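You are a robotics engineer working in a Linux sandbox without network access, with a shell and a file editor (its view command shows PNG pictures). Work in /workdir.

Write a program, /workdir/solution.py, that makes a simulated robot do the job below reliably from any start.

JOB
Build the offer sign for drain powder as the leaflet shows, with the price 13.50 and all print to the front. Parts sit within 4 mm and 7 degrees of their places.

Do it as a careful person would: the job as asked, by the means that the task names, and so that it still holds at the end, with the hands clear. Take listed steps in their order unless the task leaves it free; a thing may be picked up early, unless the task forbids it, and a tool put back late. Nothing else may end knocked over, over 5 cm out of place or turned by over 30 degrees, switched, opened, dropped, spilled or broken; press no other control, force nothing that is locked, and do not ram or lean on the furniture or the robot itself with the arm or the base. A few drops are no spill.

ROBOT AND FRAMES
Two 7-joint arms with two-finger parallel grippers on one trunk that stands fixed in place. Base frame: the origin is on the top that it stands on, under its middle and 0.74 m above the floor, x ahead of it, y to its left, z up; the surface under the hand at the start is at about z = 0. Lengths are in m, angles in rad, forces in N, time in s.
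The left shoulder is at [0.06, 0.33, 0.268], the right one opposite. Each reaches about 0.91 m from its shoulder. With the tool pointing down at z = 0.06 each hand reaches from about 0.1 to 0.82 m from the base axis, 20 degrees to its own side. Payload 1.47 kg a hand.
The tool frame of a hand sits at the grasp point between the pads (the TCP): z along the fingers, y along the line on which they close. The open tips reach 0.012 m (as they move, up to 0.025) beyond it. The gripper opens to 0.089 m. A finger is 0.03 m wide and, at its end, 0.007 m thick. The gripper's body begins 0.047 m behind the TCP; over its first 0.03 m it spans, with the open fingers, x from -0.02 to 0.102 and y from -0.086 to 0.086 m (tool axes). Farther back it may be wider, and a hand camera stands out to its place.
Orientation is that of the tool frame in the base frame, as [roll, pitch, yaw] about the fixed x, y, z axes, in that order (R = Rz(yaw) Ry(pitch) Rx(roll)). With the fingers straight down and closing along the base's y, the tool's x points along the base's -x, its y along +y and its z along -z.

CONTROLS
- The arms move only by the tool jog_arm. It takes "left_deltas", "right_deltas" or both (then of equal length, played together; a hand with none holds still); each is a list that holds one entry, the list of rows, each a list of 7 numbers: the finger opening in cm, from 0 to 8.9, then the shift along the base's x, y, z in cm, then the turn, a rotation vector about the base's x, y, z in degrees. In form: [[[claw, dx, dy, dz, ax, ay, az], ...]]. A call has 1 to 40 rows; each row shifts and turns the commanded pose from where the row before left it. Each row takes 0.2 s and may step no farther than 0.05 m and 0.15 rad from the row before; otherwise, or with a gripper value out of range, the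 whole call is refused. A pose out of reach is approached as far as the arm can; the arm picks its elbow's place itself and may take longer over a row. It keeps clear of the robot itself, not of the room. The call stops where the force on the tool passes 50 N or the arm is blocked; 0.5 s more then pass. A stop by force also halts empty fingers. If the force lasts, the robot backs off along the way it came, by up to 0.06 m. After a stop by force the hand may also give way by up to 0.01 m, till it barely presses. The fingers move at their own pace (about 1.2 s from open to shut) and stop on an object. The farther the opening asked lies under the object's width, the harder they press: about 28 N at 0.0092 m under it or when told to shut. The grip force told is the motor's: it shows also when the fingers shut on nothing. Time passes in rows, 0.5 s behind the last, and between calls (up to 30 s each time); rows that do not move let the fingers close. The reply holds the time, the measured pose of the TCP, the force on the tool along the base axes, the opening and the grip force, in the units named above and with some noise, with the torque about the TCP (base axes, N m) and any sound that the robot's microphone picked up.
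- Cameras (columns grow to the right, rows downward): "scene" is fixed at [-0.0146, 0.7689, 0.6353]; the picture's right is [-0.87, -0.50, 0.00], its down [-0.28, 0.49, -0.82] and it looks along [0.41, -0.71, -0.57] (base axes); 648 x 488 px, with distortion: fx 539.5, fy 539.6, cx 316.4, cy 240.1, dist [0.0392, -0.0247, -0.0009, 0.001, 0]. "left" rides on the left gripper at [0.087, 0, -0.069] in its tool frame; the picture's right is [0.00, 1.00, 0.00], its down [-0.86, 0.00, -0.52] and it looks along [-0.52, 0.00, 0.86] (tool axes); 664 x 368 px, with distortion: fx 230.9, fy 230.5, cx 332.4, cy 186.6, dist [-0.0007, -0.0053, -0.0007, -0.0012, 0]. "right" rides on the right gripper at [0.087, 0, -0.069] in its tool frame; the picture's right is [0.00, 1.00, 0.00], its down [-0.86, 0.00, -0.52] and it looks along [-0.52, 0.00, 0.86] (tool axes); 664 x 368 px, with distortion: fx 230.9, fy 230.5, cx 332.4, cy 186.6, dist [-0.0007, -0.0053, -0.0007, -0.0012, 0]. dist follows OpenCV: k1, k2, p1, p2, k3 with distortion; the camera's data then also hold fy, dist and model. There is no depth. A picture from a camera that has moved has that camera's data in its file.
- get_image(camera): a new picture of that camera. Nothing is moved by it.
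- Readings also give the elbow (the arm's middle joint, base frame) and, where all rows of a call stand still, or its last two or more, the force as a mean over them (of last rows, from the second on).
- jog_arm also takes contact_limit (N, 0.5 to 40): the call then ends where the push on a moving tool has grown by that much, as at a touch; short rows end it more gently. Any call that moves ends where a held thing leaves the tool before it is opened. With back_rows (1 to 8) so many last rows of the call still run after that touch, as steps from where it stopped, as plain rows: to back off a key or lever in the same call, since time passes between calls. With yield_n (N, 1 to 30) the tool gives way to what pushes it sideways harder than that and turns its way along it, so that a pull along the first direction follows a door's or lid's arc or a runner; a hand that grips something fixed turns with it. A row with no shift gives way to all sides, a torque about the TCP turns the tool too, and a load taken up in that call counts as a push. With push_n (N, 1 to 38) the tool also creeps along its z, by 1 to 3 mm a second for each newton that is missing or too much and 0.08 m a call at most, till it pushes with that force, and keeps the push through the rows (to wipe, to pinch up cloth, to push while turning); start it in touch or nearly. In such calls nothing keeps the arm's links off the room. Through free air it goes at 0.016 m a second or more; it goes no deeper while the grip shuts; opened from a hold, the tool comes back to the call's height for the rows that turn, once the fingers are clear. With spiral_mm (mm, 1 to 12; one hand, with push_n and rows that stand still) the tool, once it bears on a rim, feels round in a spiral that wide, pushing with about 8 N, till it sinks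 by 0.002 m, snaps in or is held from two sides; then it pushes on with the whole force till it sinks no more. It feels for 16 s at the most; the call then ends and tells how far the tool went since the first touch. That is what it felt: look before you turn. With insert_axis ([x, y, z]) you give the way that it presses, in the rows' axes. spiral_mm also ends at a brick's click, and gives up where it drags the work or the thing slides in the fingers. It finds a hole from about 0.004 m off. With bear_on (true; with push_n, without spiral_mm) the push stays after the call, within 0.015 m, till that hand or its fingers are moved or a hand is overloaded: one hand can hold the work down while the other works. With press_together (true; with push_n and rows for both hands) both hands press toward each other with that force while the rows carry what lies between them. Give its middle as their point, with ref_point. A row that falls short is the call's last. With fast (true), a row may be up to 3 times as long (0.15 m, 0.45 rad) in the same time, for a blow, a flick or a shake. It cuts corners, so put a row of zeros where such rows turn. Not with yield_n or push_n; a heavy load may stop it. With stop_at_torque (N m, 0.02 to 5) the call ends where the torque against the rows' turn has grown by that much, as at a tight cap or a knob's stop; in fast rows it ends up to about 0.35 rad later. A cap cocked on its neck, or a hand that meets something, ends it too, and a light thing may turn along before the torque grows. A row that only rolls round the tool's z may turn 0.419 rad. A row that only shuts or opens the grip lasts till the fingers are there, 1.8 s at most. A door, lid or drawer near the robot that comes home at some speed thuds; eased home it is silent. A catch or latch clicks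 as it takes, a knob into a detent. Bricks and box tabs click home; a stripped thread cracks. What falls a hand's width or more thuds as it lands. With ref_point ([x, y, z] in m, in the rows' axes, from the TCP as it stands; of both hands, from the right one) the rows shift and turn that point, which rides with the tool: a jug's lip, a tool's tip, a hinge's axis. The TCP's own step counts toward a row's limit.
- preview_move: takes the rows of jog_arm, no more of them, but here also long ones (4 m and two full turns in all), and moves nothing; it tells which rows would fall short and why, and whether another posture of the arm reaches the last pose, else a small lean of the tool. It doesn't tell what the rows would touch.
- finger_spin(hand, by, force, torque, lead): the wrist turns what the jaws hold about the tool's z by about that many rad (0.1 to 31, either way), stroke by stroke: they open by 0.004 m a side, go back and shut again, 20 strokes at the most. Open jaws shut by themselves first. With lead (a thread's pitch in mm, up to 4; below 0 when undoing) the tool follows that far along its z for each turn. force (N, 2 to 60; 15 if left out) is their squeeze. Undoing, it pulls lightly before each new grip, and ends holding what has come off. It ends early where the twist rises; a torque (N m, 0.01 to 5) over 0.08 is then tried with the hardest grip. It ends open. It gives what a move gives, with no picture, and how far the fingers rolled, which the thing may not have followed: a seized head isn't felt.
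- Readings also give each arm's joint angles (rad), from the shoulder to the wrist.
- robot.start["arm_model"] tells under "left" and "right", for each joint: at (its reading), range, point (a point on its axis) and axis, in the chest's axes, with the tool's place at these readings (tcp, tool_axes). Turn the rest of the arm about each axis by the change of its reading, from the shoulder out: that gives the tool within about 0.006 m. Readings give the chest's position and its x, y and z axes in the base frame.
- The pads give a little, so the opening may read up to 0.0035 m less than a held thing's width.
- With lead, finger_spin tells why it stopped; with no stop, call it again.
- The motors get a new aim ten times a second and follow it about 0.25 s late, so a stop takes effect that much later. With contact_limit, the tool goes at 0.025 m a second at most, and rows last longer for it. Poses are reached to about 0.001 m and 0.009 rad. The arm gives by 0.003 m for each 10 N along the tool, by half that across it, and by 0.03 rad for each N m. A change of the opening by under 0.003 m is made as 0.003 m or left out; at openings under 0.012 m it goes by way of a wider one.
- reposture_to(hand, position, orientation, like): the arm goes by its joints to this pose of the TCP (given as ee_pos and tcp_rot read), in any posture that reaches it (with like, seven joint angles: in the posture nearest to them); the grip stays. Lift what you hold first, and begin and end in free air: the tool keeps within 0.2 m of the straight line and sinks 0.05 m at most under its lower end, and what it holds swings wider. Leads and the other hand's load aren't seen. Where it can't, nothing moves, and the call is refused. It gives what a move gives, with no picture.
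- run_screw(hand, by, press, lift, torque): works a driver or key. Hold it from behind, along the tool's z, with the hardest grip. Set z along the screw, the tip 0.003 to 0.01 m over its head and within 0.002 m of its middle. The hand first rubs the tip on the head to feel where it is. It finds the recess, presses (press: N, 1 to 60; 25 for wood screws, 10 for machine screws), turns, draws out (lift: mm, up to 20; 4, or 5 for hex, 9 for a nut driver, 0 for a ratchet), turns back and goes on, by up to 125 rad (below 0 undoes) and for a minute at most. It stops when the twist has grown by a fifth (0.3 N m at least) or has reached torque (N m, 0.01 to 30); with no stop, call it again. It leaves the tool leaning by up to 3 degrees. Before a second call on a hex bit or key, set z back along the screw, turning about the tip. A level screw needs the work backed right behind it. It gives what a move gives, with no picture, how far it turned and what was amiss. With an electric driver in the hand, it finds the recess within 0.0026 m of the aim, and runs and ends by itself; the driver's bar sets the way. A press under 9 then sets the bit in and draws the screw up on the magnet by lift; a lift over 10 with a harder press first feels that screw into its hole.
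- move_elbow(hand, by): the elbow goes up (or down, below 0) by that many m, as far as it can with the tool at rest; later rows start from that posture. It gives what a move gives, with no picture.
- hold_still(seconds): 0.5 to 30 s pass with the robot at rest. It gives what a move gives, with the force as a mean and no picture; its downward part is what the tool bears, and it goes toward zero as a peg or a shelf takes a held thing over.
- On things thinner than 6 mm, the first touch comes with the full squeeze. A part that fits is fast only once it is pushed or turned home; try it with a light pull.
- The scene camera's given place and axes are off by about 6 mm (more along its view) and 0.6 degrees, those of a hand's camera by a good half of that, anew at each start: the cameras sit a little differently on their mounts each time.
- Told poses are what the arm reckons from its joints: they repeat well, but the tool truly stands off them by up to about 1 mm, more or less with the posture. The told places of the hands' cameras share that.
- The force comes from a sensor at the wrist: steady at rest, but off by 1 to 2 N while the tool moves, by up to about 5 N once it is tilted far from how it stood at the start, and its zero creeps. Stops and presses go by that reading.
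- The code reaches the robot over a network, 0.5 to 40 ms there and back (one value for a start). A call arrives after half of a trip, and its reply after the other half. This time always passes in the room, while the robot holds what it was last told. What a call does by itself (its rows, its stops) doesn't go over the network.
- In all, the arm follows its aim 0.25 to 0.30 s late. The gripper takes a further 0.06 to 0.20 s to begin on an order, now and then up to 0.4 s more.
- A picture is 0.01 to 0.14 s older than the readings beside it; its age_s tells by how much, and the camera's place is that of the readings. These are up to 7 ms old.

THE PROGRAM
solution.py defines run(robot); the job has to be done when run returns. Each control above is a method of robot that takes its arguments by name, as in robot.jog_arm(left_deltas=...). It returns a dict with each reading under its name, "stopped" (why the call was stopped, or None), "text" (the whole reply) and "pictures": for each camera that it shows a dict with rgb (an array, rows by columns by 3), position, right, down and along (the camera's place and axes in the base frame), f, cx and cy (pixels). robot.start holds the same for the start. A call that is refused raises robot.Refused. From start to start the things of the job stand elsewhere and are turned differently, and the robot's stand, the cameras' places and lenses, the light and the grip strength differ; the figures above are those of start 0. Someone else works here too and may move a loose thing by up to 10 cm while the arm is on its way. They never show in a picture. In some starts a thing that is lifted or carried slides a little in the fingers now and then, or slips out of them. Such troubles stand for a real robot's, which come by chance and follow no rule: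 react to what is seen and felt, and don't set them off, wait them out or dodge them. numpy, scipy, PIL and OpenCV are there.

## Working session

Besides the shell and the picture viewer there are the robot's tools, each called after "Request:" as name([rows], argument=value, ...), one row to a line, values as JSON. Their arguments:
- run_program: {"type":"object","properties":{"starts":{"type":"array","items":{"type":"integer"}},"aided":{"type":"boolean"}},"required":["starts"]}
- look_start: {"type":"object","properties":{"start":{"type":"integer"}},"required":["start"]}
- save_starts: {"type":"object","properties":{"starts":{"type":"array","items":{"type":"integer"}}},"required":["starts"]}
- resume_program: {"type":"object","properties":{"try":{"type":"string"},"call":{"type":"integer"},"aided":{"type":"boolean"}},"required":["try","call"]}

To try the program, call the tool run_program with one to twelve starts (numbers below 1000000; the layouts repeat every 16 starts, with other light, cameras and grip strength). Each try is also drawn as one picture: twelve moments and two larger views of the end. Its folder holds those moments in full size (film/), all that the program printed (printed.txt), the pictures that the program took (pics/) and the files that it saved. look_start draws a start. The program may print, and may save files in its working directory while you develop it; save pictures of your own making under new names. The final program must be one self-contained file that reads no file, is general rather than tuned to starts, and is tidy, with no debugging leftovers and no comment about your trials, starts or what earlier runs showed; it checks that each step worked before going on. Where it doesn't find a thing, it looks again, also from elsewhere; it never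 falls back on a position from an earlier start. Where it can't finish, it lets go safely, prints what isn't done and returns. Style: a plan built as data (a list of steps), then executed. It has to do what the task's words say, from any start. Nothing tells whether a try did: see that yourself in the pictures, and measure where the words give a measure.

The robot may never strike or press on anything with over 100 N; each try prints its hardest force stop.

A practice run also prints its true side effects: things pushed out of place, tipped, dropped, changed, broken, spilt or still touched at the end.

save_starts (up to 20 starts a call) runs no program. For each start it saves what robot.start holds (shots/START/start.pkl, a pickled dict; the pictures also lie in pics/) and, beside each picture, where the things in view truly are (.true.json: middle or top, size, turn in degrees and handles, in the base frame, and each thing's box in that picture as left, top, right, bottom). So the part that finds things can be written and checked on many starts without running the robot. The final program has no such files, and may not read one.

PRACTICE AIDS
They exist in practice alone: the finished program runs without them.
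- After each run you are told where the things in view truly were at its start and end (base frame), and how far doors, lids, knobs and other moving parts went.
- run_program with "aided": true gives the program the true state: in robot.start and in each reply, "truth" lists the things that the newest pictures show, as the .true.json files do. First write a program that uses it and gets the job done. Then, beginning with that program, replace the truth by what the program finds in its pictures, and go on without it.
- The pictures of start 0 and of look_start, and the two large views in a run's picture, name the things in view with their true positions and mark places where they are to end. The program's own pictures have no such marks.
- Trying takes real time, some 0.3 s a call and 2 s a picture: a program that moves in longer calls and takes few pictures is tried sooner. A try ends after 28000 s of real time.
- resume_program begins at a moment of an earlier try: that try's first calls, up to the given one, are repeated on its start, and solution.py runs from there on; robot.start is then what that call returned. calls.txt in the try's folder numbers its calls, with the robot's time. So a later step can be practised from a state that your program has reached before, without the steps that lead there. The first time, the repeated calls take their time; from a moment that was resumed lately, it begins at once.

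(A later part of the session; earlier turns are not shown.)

```bash
cd /workdir; ls; ls dev; wc -l dev/p*.py; cat dev/build.sh; cat dev/p1_model.py
```

```text
a.png
b.png
data
dev
m0.png
m1.png
pics
runs
shots
solution.py
start0
tab.py
build.sh
debug.py
errs.py
f0.py
f1.py
f1.sh
f2.py
f3.py
fin.py
g1.py
g2.py
g3.py
g4.py
g5.py
g6.py
g7.py
h1.py
h2.py
h3.py
h4.py
h5.py
heads.txt
hv.py
hv2.py
hv3.py
hv4.py
hv5.py
hv6.py
k1.py
k2.py
k3.py
k4.py
k5.py
kin0.py
l1.py
l2.py
l3.py
ld.py
lib0.py
m_base.npy
m_lbase.npy
mont.py
off.py
old1
old2
old3
p1_model.py
p2_arm.py
p3_vision.py
p3b_fallen.py
p3c_scene.py
p4_job.py
probe2.py
slides.py
sum.sh
t1.py
t2.py
t3.py
t4.py
t5.py
v1.py
v2.py
v3.py
v4.py
v5.py
vis0.py
x_drop.py
x_grip.py
x_hand.py
   238 dev/p1_model.py
   263 dev/p2_arm.py
   384 dev/p3_vision.py
   101 dev/p3b_fallen.py
   212 dev/p3c_scene.py
   469 dev/p4_job.py
   497 dev/probe2.py
  2164 total
#!/bin/bash
cd /workdir
cat dev/p1_model.py dev/p2_arm.py dev/p3_vision.py dev/p3b_fallen.py dev/p3c_scene.py dev/p4_job.py > solution.py
if [ "$1" = dbg ]; then cat dev/debug.py >> solution.py; fi
python3 -c "import ast;ast.parse(open('solution.py').read())" && wc -l solution.py
"""Builds the offer sign for drain powder, priced 13.50, in the order of the leaflet.

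Things are found with the hand cameras by fitting box models to colours and edges. A thing's
frame has its origin under its middle, x to the right as its print is read, y to its back and
z up. Poses are 4 x 4 matrices, lengths are in m and angles in rad unless a name says degrees.
"""
import itertools
from typing import NamedTuple

import cv2
import numpy as np
from scipy.optimize import linear_sum_assignment
from scipy.spatial.transform import Rotation


class Trouble(Exception):
    """A step did not work out."""


class NoWay(Trouble):
    """An arm does not reach a pose."""


# ---------------------------------------------------------------- geometry

def frame(position=(0, 0, 0), turn=(0, 0, 0)):
    pose = np.eye(4)
    pose[:3, :3] = cv2.Rodrigues(np.array(turn, float))[0]
    pose[:3, 3] = position
    return pose


def apply(pose, points):
    return np.asarray(points) @ pose[:3, :3].T + pose[:3, 3]


def inverse(pose):
    return np.linalg.inv(pose)


def raised(pose, height):
    return frame((0, 0, height)) @ pose


def at_height(pose, height):
    return raised(pose, height - pose[2, 3])


def heading(pose):
    return np.arctan2(pose[1, 0], pose[0, 0])


def levelled(pose):
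    """The pose set upright on the table."""
    return frame((*pose[:2, 3], 0), (0, 0, heading(pose)))


def turn_between(start, goal):
    """The rotation vector, in base axes, that takes one pose's axes to the other's."""
    return Rotation.from_matrix(goal[:3, :3] @ start[:3, :3].T).as_rotvec()


def twist(pose):
    """A pose as six numbers: its shift and its rotation vector."""
    return np.r_[pose[:3, 3], turn_between(np.eye(4), pose)]


DOWN = np.diag([-1.0, 1.0, -1.0, 1.0])
HALF_TURN = frame(turn=(0, 0, np.pi))


def hand_down(x, y, z, yaw):
    """Fingers down, with the hand's camera looking along the heading yaw."""
    return frame((x, y, z), (0, 0, yaw)) @ DOWN


class Box(NamedTuple):
    x: float
    y: float
    width: float
    depth: float
    bottom: float
    top: float
    colour: str = "dark"

    def block(self, pose):
        """The box in the room, as the pose of its middle and its half sizes."""
        middle = frame((self.x, self.y, (self.bottom + self.top) / 2))
        return pose @ middle, np.array([self.width, self.depth, self.top - self.bottom]) / 2


def beam(start, end, half_width):
    """A square block from one point to another."""
    start, end = np.asarray(start, float), np.asarray(end, float)
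    along = end - start
    turn = Rotation.align_vectors([along], [[0, 0, 1]])[0].as_rotvec()
    half = np.array([half_width, half_width, np.linalg.norm(along) / 2])
    return frame((start + end) / 2, turn), half


def edge_points(blocks, spacing=0.008):
    """Points along all edges of blocks."""
    points = []
    for pose, half in blocks:
        for axis in range(3):
            along = np.linspace(-1, 1, int(2 * half[axis] / spacing) + 2)
            sides = np.repeat([(-1.0, -1.0), (-1, 1), (1, -1), (1, 1)], len(along), axis=0)
            points.append(apply(pose, np.insert(sides, axis, np.tile(along, 4), axis=1) * half))
    return np.vstack(points)


def in_blocks(points, blocks):
    """Points in the axes of every block, and the blocks' half sizes, by axis, block and point."""
    poses, halves = (np.array(each, np.float32) for each in zip(*blocks))
    turns = poses[:, :3, :3].transpose(2, 0, 1)
    local = turns @ np.float32(points).T - (turns * poses[:, :3, 3]).sum(axis=2, keepdims=True)
    return local, halves.T[..., None]


def distances(points, blocks):
    """How far each point is from the nearest block; below 0 inside one."""
    local, halves = in_blocks(points, blocks)
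    outside = np.abs(local) - halves
    return (np.linalg.norm(np.maximum(outside, 0), axis=0) + np.minimum(outside.max(axis=0), 0)).min(axis=0)


def gap_between(blocks, others, spacing=0.008):
    return min(distances(edge_points(blocks, spacing), others).min(),
               distances(edge_points(others, spacing), blocks).min())


def hidden(eye, points, blocks):
    """Which points have a block between them and the eye."""
    local, halves = in_blocks(np.vstack([eye, points]), blocks)
    start, ray = local[..., :1], local[..., 1:] - local[..., :1]
    ray[ray == 0] = 1e-9
    low, high = (1e-4 - halves - start) / ray, (halves - 1e-4 - start) / ray
    enter, leave = np.minimum(low, high).max(axis=0), np.maximum(low, high).min(axis=0)
    return ((enter < leave) & (leave > 0) & (enter < 1)).any(axis=0)


# ---------------------------------------------------------------- the kit

class Body:
    """A rigid thing of boxes, with slots in their tops. It may ride on a parent."""

    def __init__(self, name, boxes, slots=(), parent=None, place=None):
        self.name, self.boxes, self.slots = name, boxes, slots
        self.parent, self.place = parent, place
        self.edges = self._edges()

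    def _edges(self):
        """Rows of: start, end and the normals of the two faces that meet there."""
        rows = []
        axes = np.eye(3)
        for box in [*self.boxes, *self.slots]:
            pose, half = box.block(np.eye(4))
            for along, (a, b) in enumerate([(1, 2), (0, 2), (0, 1)]):
                for side_a, side_b in itertools.product((-1, 1), repeat=2):
                    normals = [side_a * axes[a], side_b * axes[b]]
                    middle = pose[:3, 3] + (normals[0] + normals[1]) * half
                    if box in self.slots:
                        if along == 2 or side_b < 0:
                            continue
                        normals = [axes[2], axes[2]]
                    reach = axes[along] * half
                    rows.append([middle - reach, middle + reach, *normals])
        return np.array(rows)

    @property
    def located(self):
        return self.place is not None and (not isinstance(self.parent, Body) or self.parent.located)

    @property
    def pose(self):
        return self.place if self.parent is None else self.parent.pose @ self.place

    @property
    def root(self):
        return self.parent.root if isinstance(self.parent, Body) else self

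    @property
    def size(self):
        return np.array([self.boxes[0].width, self.boxes[0].depth, self.boxes[0].top])

    @property
    def middle(self):
        return self.size * (0, 0, 0.5)

    def about_middle(self, turn):
        """A turn round the middle, in the body's own frame."""
        return frame(self.middle, turn) @ frame(-self.middle)

    def put(self, pose, parent=None):
        self.parent = parent
        self.place = pose if parent is None else inverse(parent.pose) @ pose

    def rides_on(self, other):
        return self is other or (isinstance(self.parent, Body) and self.parent.rides_on(other))

    def blocks(self, pose=None):
        pose = self.pose if pose is None else pose
        return [box.block(pose) for box in self.boxes]


def slab(width, depth, height, colour="dark"):
    return [Box(0, 0, width, depth, 0, height, colour)]


TILE_SLOTS = (-0.0627, -0.024, 0.024, 0.0627)
TILE_ROW, CARD_ROW = -0.0093, 0.0098
RACK = [(x * 0.054, -0.035) for x in (-1.5, -0.5, 0.5, 1.5)] + [(x * 0.054, 0.035) for x in (-1, 0, 1)]
SHEET, SHEET_LEAN = Box(0, 0, 0.42, 0.004, 0, 0.297), frame(turn=(np.radians(-28), 0, 0))
LEAFLET_TOP = 0.265
TABLE = Box(0.32, 0, 0.76, 1.24, -0.1, 0).block(np.eye(4))


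def make_kit():
    """All bodies by name, with the parts in their holders and nothing located yet."""
    base = Body("base",
                [Box(0, 0, 0.1587, 0.1088, 0.005, 0.0125), Box(0, 0.012, 0.032, 0.024, 0.0145, 0.042, "red"),
                 Box(0, -0.04, 0.11, 0.012, 0.0145, 0.0245, "red")],
                [Box(0, 0.012, 0.0206, 0.0127, 0.014, 0.042), Box(0, -0.04, 0.1005, 0.0036, 0.014, 0.0245)])
    head = Body("head", slab(0.172, 0.034, 0.04, "red"),
                [Box(0, CARD_ROW, 0.1604, 0.0036, 0.024, 0.04)]
                + [Box(x, TILE_ROW, 0.0345, 0.0055, 0.026, 0.04) for x in TILE_SLOTS])
    cards = Body("card holder", slab(0.245, 0.1, 0.022))
    figures = Body("figure holder", slab(0.215, 0.1, 0.018))
    stand = Body("post holder", slab(0.06, 0.06, 0.03))
    parts = [Body("post", slab(0.02, 0.012, 0.12, "metal"), (), stand, frame((0, 0, 0.006))),
             Body("offer card", slab(0.16, 0.003, 0.125, "yellow"), (), cards, frame((0.03, 0.035, 0.004)))]
    parts += [Body(f"product card {k}", slab(0.1, 0.003, 0.052, "printed"), (), cards, frame((x, -0.035, 0.01)))
              for k, x in enumerate((-0.06, 0.06))]
    parts += [Body(f"tile {k}", slab(0.034, 0.005, 0.066, "white"), (), figures, frame((x, y, 0.005)))
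              for k, (x, y) in enumerate(RACK)]
    return {body.name: body for body in [base, head, cards, figures, stand, *parts]}
```

```bash
cd /workdir; cat dev/p2_arm.py
```

```text
# ---------------------------------------------------------------- the arms

OPEN, PAD_MIDDLE = 0.089, 0.006
TRUNK = [Box(-0.018, 0, 0.186, 0.06, 0.075, 0.115).block(np.eye(4)),
         Box(0, 0, 0.086, 0.086, 0, 0.075).block(np.eye(4)),
         beam((0.005, 0, 0.11), (-0.14, 0, 0.63), 0.018)]
TRUNK_POINTS = edge_points(TRUNK, 0.03)
COLUMN_ROOM = 0.07
SWING_RADIUS = 0.38
SWIVELS = np.array([0, 0.4, -0.4, 0.8, -0.8])


def finger_reach(opening):
    """How far the tips lie beyond the TCP."""
    return 0.025 - 0.013 * (opening / OPEN) ** 2.5


def hand_blocks(pose, opening):
    """Gripper body, camera and fingers."""
    boxes = [Box(-0.01, 0, 0.1, 0.11, -0.16, -0.075), Box(0.072, 0, 0.064, 0.04, -0.11, -0.047)]
    tip, side = finger_reach(opening), opening / 2
    for offset, thickness, start, end in [(0.0055, 0.011, tip - 0.06, tip), (0.0175, 0.025, -0.08, tip - 0.041),
                                          (0.025, 0.034, -0.08, tip - 0.062)]:
        boxes += [Box(0, sign * (side + offset), 0.032, thickness, start, end) for sign in (-1, 1)]
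    return [box.block(pose) for box in boxes]


class Arm:
    """One arm: its readings, its kinematics and its moves."""

    def __init__(self, rig, side):
        self.rig, self.side = rig, side
        model = rig.state["arm_model"][side]
        chest = np.array(rig.state["chest position"])
        self.rest, self.limits = np.array(model["at"]), np.array(model["range"])
        self.points, self.axes = np.array(model["point"]) + chest, np.array(model["axis"])
        self.axes /= np.linalg.norm(self.axes, axis=1, keepdims=True)
        tool_turn = Rotation.from_matrix(np.transpose(model["tool_axes"])).as_rotvec()
        self.tool = frame(np.array(model["tcp"]) + chest, tool_turn)
        self.sign = np.sign(self.points[0, 1])
        self.aim = self.pose
        self.claw = OPEN
        self.mount, self.calibrated = np.eye(4), False
        self.parking = hand_down(-0.42, self.sign * 0.46, 0.38, -self.sign * 0.3)
        self.parked = [self.column(), *self.link_blocks(self.solve(self.parking, self.seeds(self.parking))[0][0])]

    @property
    def other(self):
        return next(arm for arm in self.rig.arms.values() if arm is not self)

    def reading(self, name):
        return np.array(self.rig.state[f"{self.side}_{name}"])

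    @property
    def pose(self):
        return frame(self.reading("ee_pos"), Rotation.from_euler("xyz", self.reading("tcp_rot")).as_rotvec())

    @property
    def joints(self):
        return self.reading("joint angles")

    @property
    def width(self):
        return float(self.reading("gripper_width"))

    def chain(self, postures):
        """Tool poses, joint points and joint axes for rows of joint angles."""
        count = len(postures)
        turns = Rotation.from_rotvec((self.axes * (postures - self.rest)[..., None]).reshape(-1, 3))
        turns = turns.as_matrix().reshape(count, 7, 3, 3)
        carry = np.tile(np.eye(4), (count, 1, 1))
        points, axes = np.zeros((2, count, 7, 3))
        for joint in range(7):
            points[:, joint] = carry[:, :3, :3] @ self.points[joint] + carry[:, :3, 3]
            axes[:, joint] = carry[:, :3, :3] @ self.axes[joint]
            carry[:, :3, :3] = carry[:, :3, :3] @ turns[:, joint]
            carry[:, :3, 3] = points[:, joint] - carry[:, :3, :3] @ self.points[joint]
        return carry @ self.tool, points, axes

    def seeds(self, goal):
        """Rough postures that face a pose, one for each swivel of the elbow."""
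        x, y = goal[:2, 3] - self.points[0, :2]
        bearing = np.arctan2(y, x) * np.sign(self.axes[0, 2])
        return np.array([[bearing, -0.3, swivel, 2.2, 0, 1.2, 0] for swivel in SWIVELS])

    def solve(self, goal, seeds):
        """Postures for a pose, each keeping its seed's third joint, and which of them reach it."""
        postures = np.array(seeds, float)
        for _ in range(40):
            tools, points, axes = self.chain(postures)
            turn = Rotation.from_matrix(goal[:3, :3] @ tools[:, :3, :3].transpose(0, 2, 1)).as_rotvec()
            error = np.hstack([goal[:3, 3] - tools[:, :3, 3], 0.3 * turn])
            slope = np.concatenate([np.cross(axes, tools[:, None, :3, 3] - points), 0.3 * axes], axis=2)
            slope[:, 2] = 0
            damped = slope.transpose(0, 2, 1) @ slope + 2e-4 * np.eye(6)
            step = (slope @ np.linalg.solve(damped, error[..., None]))[..., 0]
            postures += step / np.maximum(1, np.abs(step).max(axis=1, keepdims=True) / 0.5)
            postures[:, :6] = np.clip(postures[:, :6], *self.limits[:6].T)
        postures[:, 6] = (postures[:, 6] + np.pi) % (2 * np.pi) - np.pi
        return postures, np.linalg.norm(error, axis=1) < 0.001

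    def column(self):
        shoulder = self.points[0]
        return beam(shoulder * [1, 1, 0], shoulder + [0, 0, 0.06], 0.052)

    def link_blocks(self, posture=None):
        """Upper arm, forearm and wrist."""
        points = self.chain(np.array([self.joints if posture is None else posture]))[1][0]
        return [beam(points[a], points[b], 0.045) for a, b in [(1, 3), (3, 4), (4, 6)]]

    def blocks(self):
        """The whole arm as it stands."""
        return [self.column(), *self.link_blocks(), *hand_blocks(self.pose, self.width)]

    def strain(self, posture, hand, obstacles):
        """How awkward a posture is: swivelled, near joint limits, or near the robot or things."""
        margin = np.minimum(posture - self.limits[:, 0], self.limits[:, 1] - posture)
        if margin.min() < 0.05:
            return np.inf
        upper, fore, wrist = self.link_blocks(posture)
        columns = np.array([arm.points[0, :2] for arm in (self, self.other)])
        own = min(distances(hand, [upper, *TRUNK, *self.other.parked[1:]]).min(),
                  np.linalg.norm(hand[hand[:, 2] < 0.33, None, :2] - columns, axis=2).min(initial=1) - COLUMN_ROOM,
                  distances(edge_points([wrist], 0.04), [self.column(), *TRUNK]).min(),
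                  distances(TRUNK_POINTS, [upper, fore]).min())
        room = distances(obstacles, [upper, fore, wrist]).min()
        if own < 0 or room < 0.02:
            return np.inf
        return (0.5 * abs(posture[2]) + 6 * np.maximum(0.3 - margin, 0).sum()
                + 40 * max(0.04 - own, 0) + 20 * max(0.08 - room, 0))

    def postures_for(self, goals, obstacles=()):
        """The least strained postures for a row of poses near each other, and their worst strain."""
        seeds = self.seeds(goals[0])
        obstacles = edge_points([*self.other.parked, *obstacles], 0.03)
        strains, path = np.zeros(len(seeds)), []
        for goal in goals:
            postures, reached = self.solve(goal, seeds)
            if path:
                reached &= np.abs(postures - seeds).max(axis=1) < 1.5
            strains[~reached] = np.inf
            hand = edge_points(hand_blocks(goal, 0.058), 0.02)
            for k in np.flatnonzero(np.isfinite(strains)):
                strains[k] = max(strains[k], self.strain(postures[k], hand, obstacles))
            path.append(postures)
            seeds = postures
        best = strains.argmin()
        return [postures[best] for postures in path], strains[best]

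    def rows_to(self, goal, step=0.03, turn_step=0.12):
        shift, turn = goal[:3, 3] - self.aim[:3, 3], turn_between(self.aim, goal)
        if np.linalg.norm(turn) < 0.001:
            turn = np.zeros(3)
        count = int(max(np.linalg.norm(shift) / step, np.linalg.norm(turn) / turn_step)) + 1
        return [[self.claw * 100, *(shift * 100 / count), *(np.degrees(turn) / count)]] * count

    def jog(self, rows, **options):
        """Runs rows and keeps track of the commanded pose. Returns why it stopped, if it did."""
        stopped = None
        for first in range(0, len(rows), 40):
            batch = [[float(value) for value in row] for row in rows[first:first + 40]]
            stopped = self.rig.call("jog_arm", **{f"{self.side}_deltas": [batch]}, **options)["stopped"]
            for row in np.array(batch):
                self.aim[:3, :3] = frame(turn=np.radians(row[4:]))[:3, :3] @ self.aim[:3, :3]
                self.aim[:3, 3] += row[1:4] / 100
            if stopped:
                break
        if stopped or not self.is_at(self.aim, 0.002, 0.015):
            self.aim = self.pose
        return stopped

    def is_at(self, goal, distance, angle):
        return (np.linalg.norm(goal[:3, 3] - self.pose[:3, 3]) < distance
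                and np.linalg.norm(turn_between(self.pose, goal)) < angle)

    def can_move(self, goal):
        reply = self.rig.robot.preview_move(**{f"{self.side}_deltas": [self.rows_to(goal)[:40]]})
        return "short" not in reply["text"]

    def move(self, goal, **options):
        """A straight move that has to arrive."""
        for _ in range(2):
            stopped = self.jog(self.rows_to(goal) + [[self.claw * 100] + [0] * 6], **options)
            if stopped:
                raise Trouble(f"the {self.side} hand was stopped: {stopped}")
            if self.is_at(goal, 0.002, 0.015):
                return
        raise NoWay(f"the {self.side} hand fell short")

    def feel(self, goal, force, step=0.03):
        """A straight move that ends at a touch of this force. Returns whether it touched."""
        return bool(self.jog(self.rows_to(goal, step), contact_limit=force))

    def push_on(self, floor):
        """Pushes down from a touch, past the drag of a tight slot, for as long as that gains any depth."""
        height = np.inf
        while self.aim[2, 3] < height - 0.001:
            height = self.aim[2, 3]
            self.feel(at_height(self.aim, floor), 8, 0.0012)

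    def set_claw(self, opening):
        self.claw = opening
        self.jog([[opening * 100] + [0] * 6])

    def swing(self, goal, posture):
        """A move by the joints through free air; a short one that is refused is tried straight."""
        try:
            reply = self.rig.call("reposture_to", hand=self.side, position=goal[:3, 3].tolist(),
                                  orientation=Rotation.from_matrix(goal[:3, :3]).as_euler("xyz").tolist(),
                                  like=posture.tolist())
        except self.rig.robot.Refused as refusal:
            if self.is_at(goal, 0.3, 0.8) and self.can_move(goal):
                return self.move(goal)
            raise NoWay(f"the {self.side} arm finds no way: {refusal}") from None
        self.aim = goal.copy() if self.is_at(goal, 0.003, 0.02) else self.pose
        if reply["stopped"]:
            raise Trouble(f"the {self.side} arm was stopped: {reply['stopped']}")
        if not self.is_at(goal, 0.025, 0.15):
            raise NoWay(f"the {self.side} arm did not arrive")

    def rise(self, height):
        """Goes straight up; where the arm can't, it does the rest by its joints."""
        goal = raised(self.aim, height - self.aim[2, 3])
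        if height - self.aim[2, 3] > 0.003:
            stopped = self.jog(self.rows_to(goal))
            if stopped:
                raise Trouble(f"the {self.side} hand was stopped: {stopped}")
            if self.pose[2, 3] < height - 0.03:
                self.swing(goal, self.joints)

    def route(self, goal, height):
        """Pairs of pose and posture that lead across at a height, near the shoulder, and down to a goal."""
        goals = [goal] if goal[2, 3] > height - 0.003 else [goal, at_height(goal, height)]
        postures, strain = self.postures_for(goals)
        if not np.isfinite(strain):
            raise NoWay(f"the {self.side} arm does not reach there")
        route, change = [], postures[-1] - self.joints
        stages = int(abs(change[0] + change[2]) / 0.9) + 1
        for stage in range(1, stages):
            posture = self.joints + change * stage / stages
            pose, shoulder = self.chain(posture[None])[0][0], self.points[0, :2]
            pose[:2, 3] = shoulder + SWING_RADIUS * (pose[:2, 3] - shoulder) / np.linalg.norm(pose[:2, 3] - shoulder)
            pose[2, 3] = max(pose[2, 3], height + 0.05)
            route.append((pose, self.solve(pose, [posture])[0][0]))
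        return route + list(zip(goals[::-1], postures[::-1]))

    def sweep(self, route):
        """Poses that the tool passes on a route."""
        postures = [self.joints, *(posture for _, posture in route)]
        return self.chain(np.vstack([np.linspace(a, b, 12) for a, b in zip(postures, postures[1:])]))[0]


class Rig:
    """The robot with its newest readings."""

    def __init__(self, robot):
        self.robot, self.state = robot, dict(robot.start)
        self.arms = {side: Arm(self, side) for side in ("right", "left")}

    def call(self, control, **arguments):
        reply = getattr(self.robot, control)(**arguments)
        self.state.update(reply)
        return reply
```

```bash
cd /workdir; cat dev/p4_job.py
```

```text
# ---------------------------------------------------------------- the job

class Fitting(NamedTuple):
    """Where a part goes: its foot in the host's frame, how deep the two overlap, how much of it the fingers cover."""
    part: str
    host: str
    seat: tuple
    depth: float
    grip: float


ATTEMPTS = 10
OVERVIEWS = [(0.32, 0.27, -180), (0.25, 0.1, 0)]
FURTHER_VIEWS = [(0.42, 0.1, -180), (0.3, 0.45, 0), (0.3, 0.2, -90), (0.3, 0.2, 90), (0.25, 0.55, -180)]
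BASE_VIEWS = [(0.24, -270), (0.19, -180), (0.17, -90)]
ON_THE_RIM = (0, 4.5)
RIM_TRIES = np.array([(0, 0), ON_THE_RIM, (0, 0), (0, 0.9), (0, -0.9), (1, 0), (-1, 0), (0, 1.8), (0, -1.8),
                      (1, 1), (-1, -1), (1, -1), (-1, 1), (2.2, 0), (-2.2, 0), (0, 2.8), (0, -2.8),
                      (3.4, 0), (-3.4, 0)]) / 1000
DRAWS = [(reach * np.cos(way), reach * np.sin(way), 0)
         for reach in (0.03, 0.06, 0.09, 0.12, 0.16) for way in np.radians(np.arange(0, 360, 20))]


def opening_for(part):
    return part.size[1] + 0.024


def grips(arm, part):
    return max(part.size[1] - 0.004, 0.001) < arm.width < part.size[1] + 0.002


def fills_view(part):
    """Whether a part in the fingers hides from the hand's camera what lies under it."""
    return part.size[1] > 0.02


def holds_for(part, grip, pitches, shifts):
    """Ways to take a part by its faces, as the tool's pose in its frame, with a cost; cheapest first."""
    width, _, height = part.size
    holds = []
    for pitch, shift, flip in itertools.product(np.radians(pitches), shifts, (0, np.pi)):
        if abs(shift) <= max(width / 2 - 0.012, 0):
            depth = min(grip - 0.019 * np.cos(pitch) - 0.016 * np.sin(pitch), 0.04 - 0.04 * pitch)
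            pads = frame((shift, 0, height - depth), (0, 0, flip)) @ DOWN @ frame(turn=(0, pitch, 0))
            holds.append((3 * pitch + 25 * abs(shift) + (25 * shift) ** 2, pads @ frame((0, 0, -PAD_MIDDLE))))
    return sorted(holds, key=lambda each: each[0])


def carrying_holds(part, grip):
    """A thick part is too heavy to be carried by anything but its middle."""
    return holds_for(part, grip, (0, 15, 30, 40), (0,) if fills_view(part) else (0, 0.012, -0.012, 0.03, -0.03))


class Pickup(NamedTuple):
    """Where the part in hand came from, and the tool's pose in its frame as it was gripped."""
    parent: Body
    place: np.ndarray
    hold: np.ndarray

    @property
    def pose(self):
        return self.place if self.parent is None else self.parent.pose @ self.place


class Job:
    def __init__(self, robot):
        self.rig, self.scene = Rig(robot), Scene()
        self.arms, self.kit = list(self.rig.arms.values()), self.scene.kit
        self.pickup = None

    # ------------------------------------------------------------ getting about

    def held_by(self, arm):
        return next((body for body in self.kit.values() if body.parent is arm), None)

    def obstacles(self, but=None):
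        return [block for body in self.scene.bodies if body is not but and body.root.parent is None
                for block in body.blocks()]

    def surroundings(self, part):
        return self.obstacles(part) + [self.scene.leaflet] * (self.scene.leaflet is not None)

    def tallest(self, but=None):
        return max([0.13] + [edge_points([block], 1)[:, 2].max() for block in self.obstacles(but)])

    def clear_height(self, pose, part=None, hold=None):
        """The height of the TCP at which a hand, and the part it holds so, pass just over all of the kit."""
        hand = hand_blocks(pose, 0) + (part.blocks(pose @ inverse(hold)) if part else [])
        return self.tallest(part) + (0.035 if part else 0.02) + pose[2, 3] - edge_points(hand, 1)[:, 2].min()

    def may_graze_leaflet(self, arm, route):
        if self.scene.leaflet is None:
            return True
        part = self.held_by(arm)
        hand = edge_points(hand_blocks(np.eye(4), arm.claw) + (part.blocks(part.place) if part else []), 0.03)
        return distances(np.vstack([apply(pose, hand) for pose in arm.sweep(route)]), [self.scene.leaflet]).min() < 0.06

    def cross(self, arm, goal):
        """Takes a hand with its load over all things to a pose."""
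        part = self.held_by(arm)
        load = (part, inverse(part.place)) if part else ()
        height = max(self.clear_height(pose, *load) for pose in (arm.pose, goal)) + (0.055 if part else 0.07)
        arm.rise(height)
        route = arm.route(goal, height)
        if self.may_graze_leaflet(arm, route):
            height += max(LEAFLET_TOP - self.tallest(part) - 0.02, 0)
            arm.rise(height)
            route = arm.route(goal, height)
        for pose, posture in route:
            arm.swing(pose, posture)
        arm.set_claw(arm.claw)

    def park(self, arm):
        if not arm.is_at(arm.parking, 0.01, 0.1):
            self.cross(arm, arm.parking)

    def travel(self, arm, goal):
        self.park(arm.other)
        self.cross(arm, goal)

    # ------------------------------------------------------------ looking

    def look(self, arm):
        return Shot(self.rig.call("get_image", camera=arm.side)["pictures"][arm.side], arm)

    def looks(self, views):
        """A picture from each pair of arm and pose that can be reached."""
        for arm, pose in views:
            if np.isfinite(arm.postures_for([pose])[1]):
                try:
                    self.travel(arm, pose)
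                except NoWay:
                    continue
                yield self.look(arm)

    def overviews(self, arms, spots):
        return [(arm, hand_down(x, arm.sign * y, 0.4, np.radians(yaw))) for arm in arms for x, y, yaw in spots]

    def views_round(self, arm, spot):
        """Views of a spot on the table from four sides."""
        poses = [hand_down(*spot[:2], 0.4, yaw) @ frame((0.08, 0, 0)) for yaw in np.radians([-180, 0, -90, 90])]
        return [(each, pose) for each in (arm, arm.other) for pose in poses]

    def front_views(self, body, height):
        """Views of a body's front at a height, with the nearer arm first."""
        arms = sorted(self.arms, key=lambda arm: -arm.sign * body.pose[1, 3])
        views = []
        for arm, slope, side in itertools.product(arms, (42, 30), (0, 25, -25)):
            pose = (body.pose @ frame((0, 0, height), (0, 0, np.radians(90 + side))) @ DOWN
                    @ frame(turn=(0, np.radians(25 - slope), 0)) @ frame((0.033, 0, -0.22)))
            views.append((arm, raised(pose, max(self.clear_height(pose) - pose[2, 3], 0))))
        return views

    def find(self, body, shots, views):
        """Locates a body in the pictures at hand or, failing that, in new ones from the views."""
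        more = self.looks(views)
        while len(shots) < 2 or not self.scene.search(shots, body):
            shot = next(more, None)
            if shot is None:
                raise Trouble(f"the {body.name} is not to be found")
            shots = [*shots[-2:], shot]

    def find_again(self, arm, root):
        """Looks round for a thing that is not where it was."""
        self.find(root, [], self.views_round(arm, root.pose[:3, 3])
                  + self.overviews([arm, arm.other], OVERVIEWS + FURTHER_VIEWS))

    def examine(self, body, test, height=0.03, views=8):
        """Looks at a body's front, from so many places at the most, till a picture passes a test."""
        for _ in range(3):
            for shot in itertools.islice(self.looks(self.front_views(body, height)), views):
                if not self.scene.follow(shot, body.root):
                    self.find_again(shot.arm, body.root)
                    break
                if test(shot):
                    return True
            else:
                break
        return False

    def calibrate(self, arm):
        """Measures how a camera sits on its hand, from views of the base. Returns the pictures."""
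        base = self.kit["base"]
        for _ in range(3):
            arm.mount, arm.calibrated = np.eye(4), False
            shots = list(self.looks(self.overviews([arm], OVERVIEWS)))
            self.find(base, shots, self.overviews([arm], FURTHER_VIEWS))
            x, y = base.pose[:2, 3]
            close = list(self.looks([(arm, hand_down(x, y, z, np.radians(yaw))) for z, yaw in BASE_VIEWS]))
            self.scene.calibrate(shots + close)
            if close and all(least_match(shot, [base], self.scene.bodies) > 0.5 for shot in close):
                return shots + close
        raise Trouble(f"the {arm.side} camera's views of the base do not agree")

    def survey(self):
        """Finds all things and reads their print."""
        for arm in self.arms:
            arm.rise(0.33)
        shots = [shot for arm in self.arms for shot in self.calibrate(arm)]
        for name in ("head", "card holder", "figure holder", "post holder"):
            self.find(self.kit[name], shots, self.overviews(self.arms[::-1], FURTHER_VIEWS))
        self.scene.calibrate(shots, NARROW)
        ahead = [shot for shot in shots if shot.camera[0, 2] > 0.4 and shot.camera[2, 3] > 0.4]
        self.scene.leaflet = seek_leaflet(ahead, self.scene.bodies)
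        if not (any(map(self.scene.read_cards, shots)) or self.examine(self.kit["card holder"], self.scene.read_cards)):
            raise Trouble("the product cards cannot be told apart")
        if not self.examine(self.kit["figure holder"], self.scene.read_figures):
            raise Trouble("the figures cannot be read")

    # ------------------------------------------------------------ taking

    def choose_hold(self, part, holds, places, refused=()):
        """The cost, the arm and the hold that serve best at all these poses of a part."""
        things, choice = self.surroundings(part), (np.inf, None, None)
        for cost, hold in holds:
            if cost >= choice[0]:
                break
            ends = [place @ hold for place in places]
            gap = min(gap_between(hand_blocks(raised(pose, 0.006), opening_for(part)), things) for pose in ends)
            for arm in self.arms:
                if gap < 0.002 or any(arm is other and hold is same for other, same in refused):
                    continue
                total = cost + 100 * max(0.012 - gap, 0)
                for pose in ends:
                    if total < choice[0]:
                        heights = np.linspace(pose[2, 3], self.clear_height(pose, part, hold) + 0.055, 4)
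                        total += arm.postures_for([at_height(pose, z) for z in heights], things)[1]
                if total < choice[0]:
                    choice = total, arm, hold
        return choice

    def approach(self, arm, part, hold):
        """Brings the open fingers round a part, looking on the way whether it is still there."""
        grasp, root = part.pose @ hold, part.root
        arm.set_claw(opening_for(part))
        self.travel(arm, at_height(grasp, self.clear_height(grasp)))
        if not arm.can_move(grasp):
            raise NoWay(f"the {arm.side} hand does not get down to the {part.name}")
        for lift in (0.04, 0):
            if not self.scene.follow(self.look(arm), root):
                self.find_again(arm, root)
                raise Trouble(f"the {root.name} was not where it had been")
            goal = raised(part.pose @ hold, lift)
            arm.move(at_height(goal, arm.aim[2, 3]))
            arm.move(goal, contact_limit=6)

    def grip(self, part, holds, seats=()):
        """Closes on a part in a hold that also serves at its seats. Returns the arm, or None if there is no hold."""
        refused = []
        while True:
            _, arm, hold = self.choose_hold(part, holds, [part.pose, *seats], refused)
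            if arm is None:
                return None
            try:
                self.approach(arm, part, hold)
                break
            except NoWay:
                refused.append((arm, hold))
        arm.set_claw(0)
        if not grips(arm, part):
            arm.set_claw(max(opening_for(part), arm.width + 0.01))
            self.find_again(arm, part.root)
            raise Trouble(f"the fingers did not close on the {part.name}")
        self.pickup = Pickup(part.parent, part.place, hold)
        off = twist(hold @ inverse(arm.pose) @ part.pose) * (1, 0, 1, 0, 1, 0)
        part.put(arm.pose @ inverse(hold) @ frame(off[:3], off[3:]), arm)
        return arm

    def way_out(self, arm, part, holds, seat):
        """The short, free, straight way along the table to where one of the holds serves best."""
        things = [*self.surroundings(part), *TRUNK, *(each.column() for each in self.arms)]
        blocks = part.blocks() + hand_blocks(raised(arm.aim, 0.006), opening_for(part))
        room = min(gap_between(blocks, things, 0.02) - 0.001, 0.01)
        best, way = np.inf, None
        for draw in np.array(DRAWS):
            cost = 20 * np.linalg.norm(draw)
            shifts = [frame(draw * share) for share in (0.25, 0.5, 0.75, 1)]
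            if (cost < best and (shifts[-1] @ part.pose)[0, 3] > 0.03
                    and all(gap_between([(shift @ pose, half) for pose, half in blocks], things, 0.02) > room
                            for shift in shifts)
                    and np.isfinite(arm.postures_for([shift @ arm.aim for shift in shifts])[1])):
                cost += self.choose_hold(part, holds, [shifts[-1] @ part.pose, seat])[0]
                if cost < best and arm.can_move(shifts[-1] @ arm.aim):
                    best, way = cost, shifts[-1]
        return way

    def draw_out(self, part, fitting, seat):
        """Takes a part that stands in a corner by one end, and slides it to where it can be picked up."""
        arm = self.grip(part, holds_for(part, fitting.grip, (0, 20, 40, 55), np.arange(-0.072, 0.073, 0.012)))
        if arm is None:
            raise Trouble(f"no hand reaches the {part.name}")
        way = self.way_out(arm, part, carrying_holds(part, fitting.grip), seat)
        if way is not None:
            arm.feel(raised(way @ arm.aim, 0.001), 8)
        self.let_go(arm, part, None, levelled(part.pose))

    def take(self, part, fitting, fussy):
        """Picks a part up and lifts it clear; if fussy, only while it stays deep in the fingers."""
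        holds, seat = carrying_holds(part, fitting.grip), self.kit[fitting.host].pose @ frame(fitting.seat)
        arm = self.grip(part, holds, [seat])
        if arm is None and part.parent is None:
            self.draw_out(part, fitting, seat)
            arm = self.grip(part, holds, [seat])
        if arm is None:
            raise Trouble(f"no hand can carry the {part.name} to its seat")
        grasp, before = arm.aim.copy(), self.look(arm)
        arm.move(raised(grasp, 0.035), contact_limit=12)
        self.check_hold(arm, part)
        if self.scene.has_slid(before, self.look(arm), part) and fussy:
            self.lower(arm, part, grasp)
            raise Trouble(f"the {part.name} slid in the fingers as it was lifted")
        arm.rise(self.clear_height(arm.aim, part, inverse(part.place)))
        self.check_hold(arm, part)

    def check_hold(self, arm, part):
        if not grips(arm, part):
            raise Trouble(f"the {part.name} has left the fingers")

    def let_go(self, arm, part, parent, place):
        arm.set_claw(opening_for(part))
        part.parent, part.place = parent, place
        arm.move(raised(arm.aim, 0.06))

    def lower(self, arm, part, grasp):
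        """Lowers the part in hand till it stands where it came from, and lets go."""
        arm.feel(raised(grasp, -0.008), 6, 0.0015)
        self.let_go(arm, part, self.pickup.parent, self.pickup.place)

    def put_back(self, arm, part):
        grasp = self.pickup.pose @ self.pickup.hold
        self.travel(arm, at_height(grasp, self.clear_height(grasp, part, inverse(part.place))))
        arm.feel(raised(grasp, 0.05), 6)
        self.lower(arm, part, grasp)

    def seek(self, arm, part, fitting):
        """Finds out whether a part that is out of the fingers stands where it came from or in its seat."""
        home, seat = self.pickup[:2], (self.kit[fitting.host], frame(fitting.seat))
        near_home = np.linalg.norm(arm.pose[:2, 3] - (self.pickup.pose @ self.pickup.hold)[:2, 3]) < 0.03
        part.parent, part.place = home
        arm.rise(self.clear_height(arm.pose))
        arm.set_claw(OPEN)
        for part.parent, part.place in [home, seat] if near_home else [seat, home]:
            if part.parent is None:
                return self.find_again(arm, part)
            if self.examine(part, lambda shot: self.scene.shows_front(shot, part), views=3):
                return
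        part.put(None)
        raise Trouble(f"the {part.name} is neither in its holder nor in its seat")

    # ------------------------------------------------------------ fitting

    def sight_host(self, shot, part, host):
        self.check_hold(shot.arm, part)
        if fills_view(part) and not self.scene.follow_held(shot, part, 0.02, 0.25):
            self.put_back(shot.arm, part)
            raise Trouble(f"the {part.name} had shifted in the fingers")
        if not self.scene.follow(shot, host.root):
            self.find_again(shot.arm, host.root)
            raise Trouble(f"the {host.root.name} was not where it had been")

    def insert(self, part, fitting):
        """Brings a held part over its seat and lowers it till it stands deep in it."""
        arm, host, rim = part.parent, self.kit[fitting.host], fitting.depth

        def tool_at(height, aside=(0, 0)):
            return host.pose @ frame(np.add(fitting.seat, (*aside, height))) @ inverse(part.place)

        def foot_height():
            return (inverse(host.pose) @ part.pose)[2, 3] - fitting.seat[2]

        high = self.clear_height(tool_at(0), part, inverse(part.place))
        sides = (0.09, -0.09) if fills_view(part) else (0,)
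        shot = next(self.looks([(arm, at_height(tool_at(0, (0, side)), high)) for side in sides]), None)
        if shot is None:
            raise Trouble(f"the {arm.side} hand does not reach the {host.name}")
        self.sight_host(shot, part, host)
        for attempt, aside in enumerate(RIM_TRIES):
            arm.move(at_height(tool_at(0, aside), arm.aim[2, 3]))
            if not arm.feel(tool_at(rim + 0.012, aside), 6):
                if not fills_view(part):
                    self.sight_host(self.look(arm), part, host)
                arm.move(at_height(tool_at(0, aside), arm.aim[2, 3]))
                if not (arm.feel(tool_at(rim + 0.007, aside), 6) or arm.feel(tool_at(-0.01, aside), 4, 0.0012)):
                    raise Trouble(f"the {part.name} did not meet the {host.name}")
            arm.push_on(tool_at(-0.01)[2, 3])
            self.check_hold(arm, part)
            if foot_height() < rim - 0.006:
                return
            if attempt == 1:
                # A part that has slid in the fingers stops high even in its seat; the rim tells how low it hangs.
                part.put(raised(part.pose, min(rim - foot_height(), 0)), arm)
            arm.move(raised(arm.aim, 0.01 if attempt else rim + 0.008))
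        if fills_view(part):
            self.put_back(arm, part)
        raise Trouble(f"the {part.name} did not go in")

    def assemble(self, fitting):
        """Fits a part; after a mishap it finds out how things stand and goes on from there."""
        part, host = self.kit[fitting.part], self.kit[fitting.host]
        for attempt in range(ATTEMPTS):
            try:
                if isinstance(part.parent, Arm) and not grips(part.parent, part):
                    self.seek(part.parent, part, fitting)
                if part.parent is not host and not isinstance(part.parent, Arm):
                    self.take(part, fitting, fussy=attempt < ATTEMPTS / 2)
                if part.parent is not host:
                    arm = part.parent
                    self.insert(part, fitting)
                    self.let_go(arm, part, host, frame(fitting.seat))
                    shot = self.look(arm)
                    if not (self.scene.follow(shot, host.root) and self.scene.shows(shot, part)):
                        self.seek(arm, part, fitting)
            except Trouble as trouble:
                if not part.located:
                    raise
                print(f"While fitting the {part.name}: {trouble}.")
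            if part.parent is host:
                if any(other.host == part.name for other in FITTINGS):
                    self.scene.wobbly.append(part)
                return
        raise Trouble(f"it failed {ATTEMPTS} times")

    def inspect(self):
        """Looks from the front for every part of the sign, and reads the price."""
        unseen = {fitting.part for fitting in FITTINGS}

        def all_seen(shot):
            unseen.difference_update([name for name in unseen if self.scene.shows_front(shot, self.kit[name])])
            return not unseen

        if not self.examine(self.kit["base"], all_seen, height=0.15, views=4):
            raise Trouble(f"no picture shows these in their places: {', '.join(sorted(unseen))}")

    def withdraw(self, arm):
        """Sets down what a hand still holds and takes it out of the way."""
        part = self.held_by(arm)
        if part and grips(arm, part):
            self.put_back(arm, part)
        self.park(arm)


PRICE = "1350"
FITTINGS = [Fitting("drain powder card", "base", (0, -0.04, 0.014), 0.0105, 0.035),
            Fitting("post", "base", (0, 0.012, 0.014), 0.028, 0.05),
            Fitting("head", "post", (0, 0, 0.1), 0.02, 0.036),
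            *(Fitting(f"figure {figure}", "head", (x, TILE_ROW, 0.026), 0.014, 0.045)
              for figure, x in zip(PRICE, TILE_SLOTS)),
            Fitting("offer card", "head", (0, CARD_ROW, 0.024), 0.016, 0.059)]
PLAN = [("find the parts", Job.survey, ()),
        *((f"fit the {fitting.part}", Job.assemble, (fitting,)) for fitting in FITTINGS),
        ("check the sign", Job.inspect, ())]


def run(robot):
    job = Job(robot)
    for done, (task, action, arguments) in enumerate(PLAN):
        try:
            action(job, *arguments)
        except Trouble as trouble:
            print(f"Stopped: {trouble}. Not done: {', '.join(step[0] for step in PLAN[done:])}.")
            break
        print(f"Done: {task}.")
    for arm in job.arms:
        try:
            job.withdraw(arm)
        except Trouble as trouble:
            print(f"The {arm.side} hand is not clear: {trouble}.")
```

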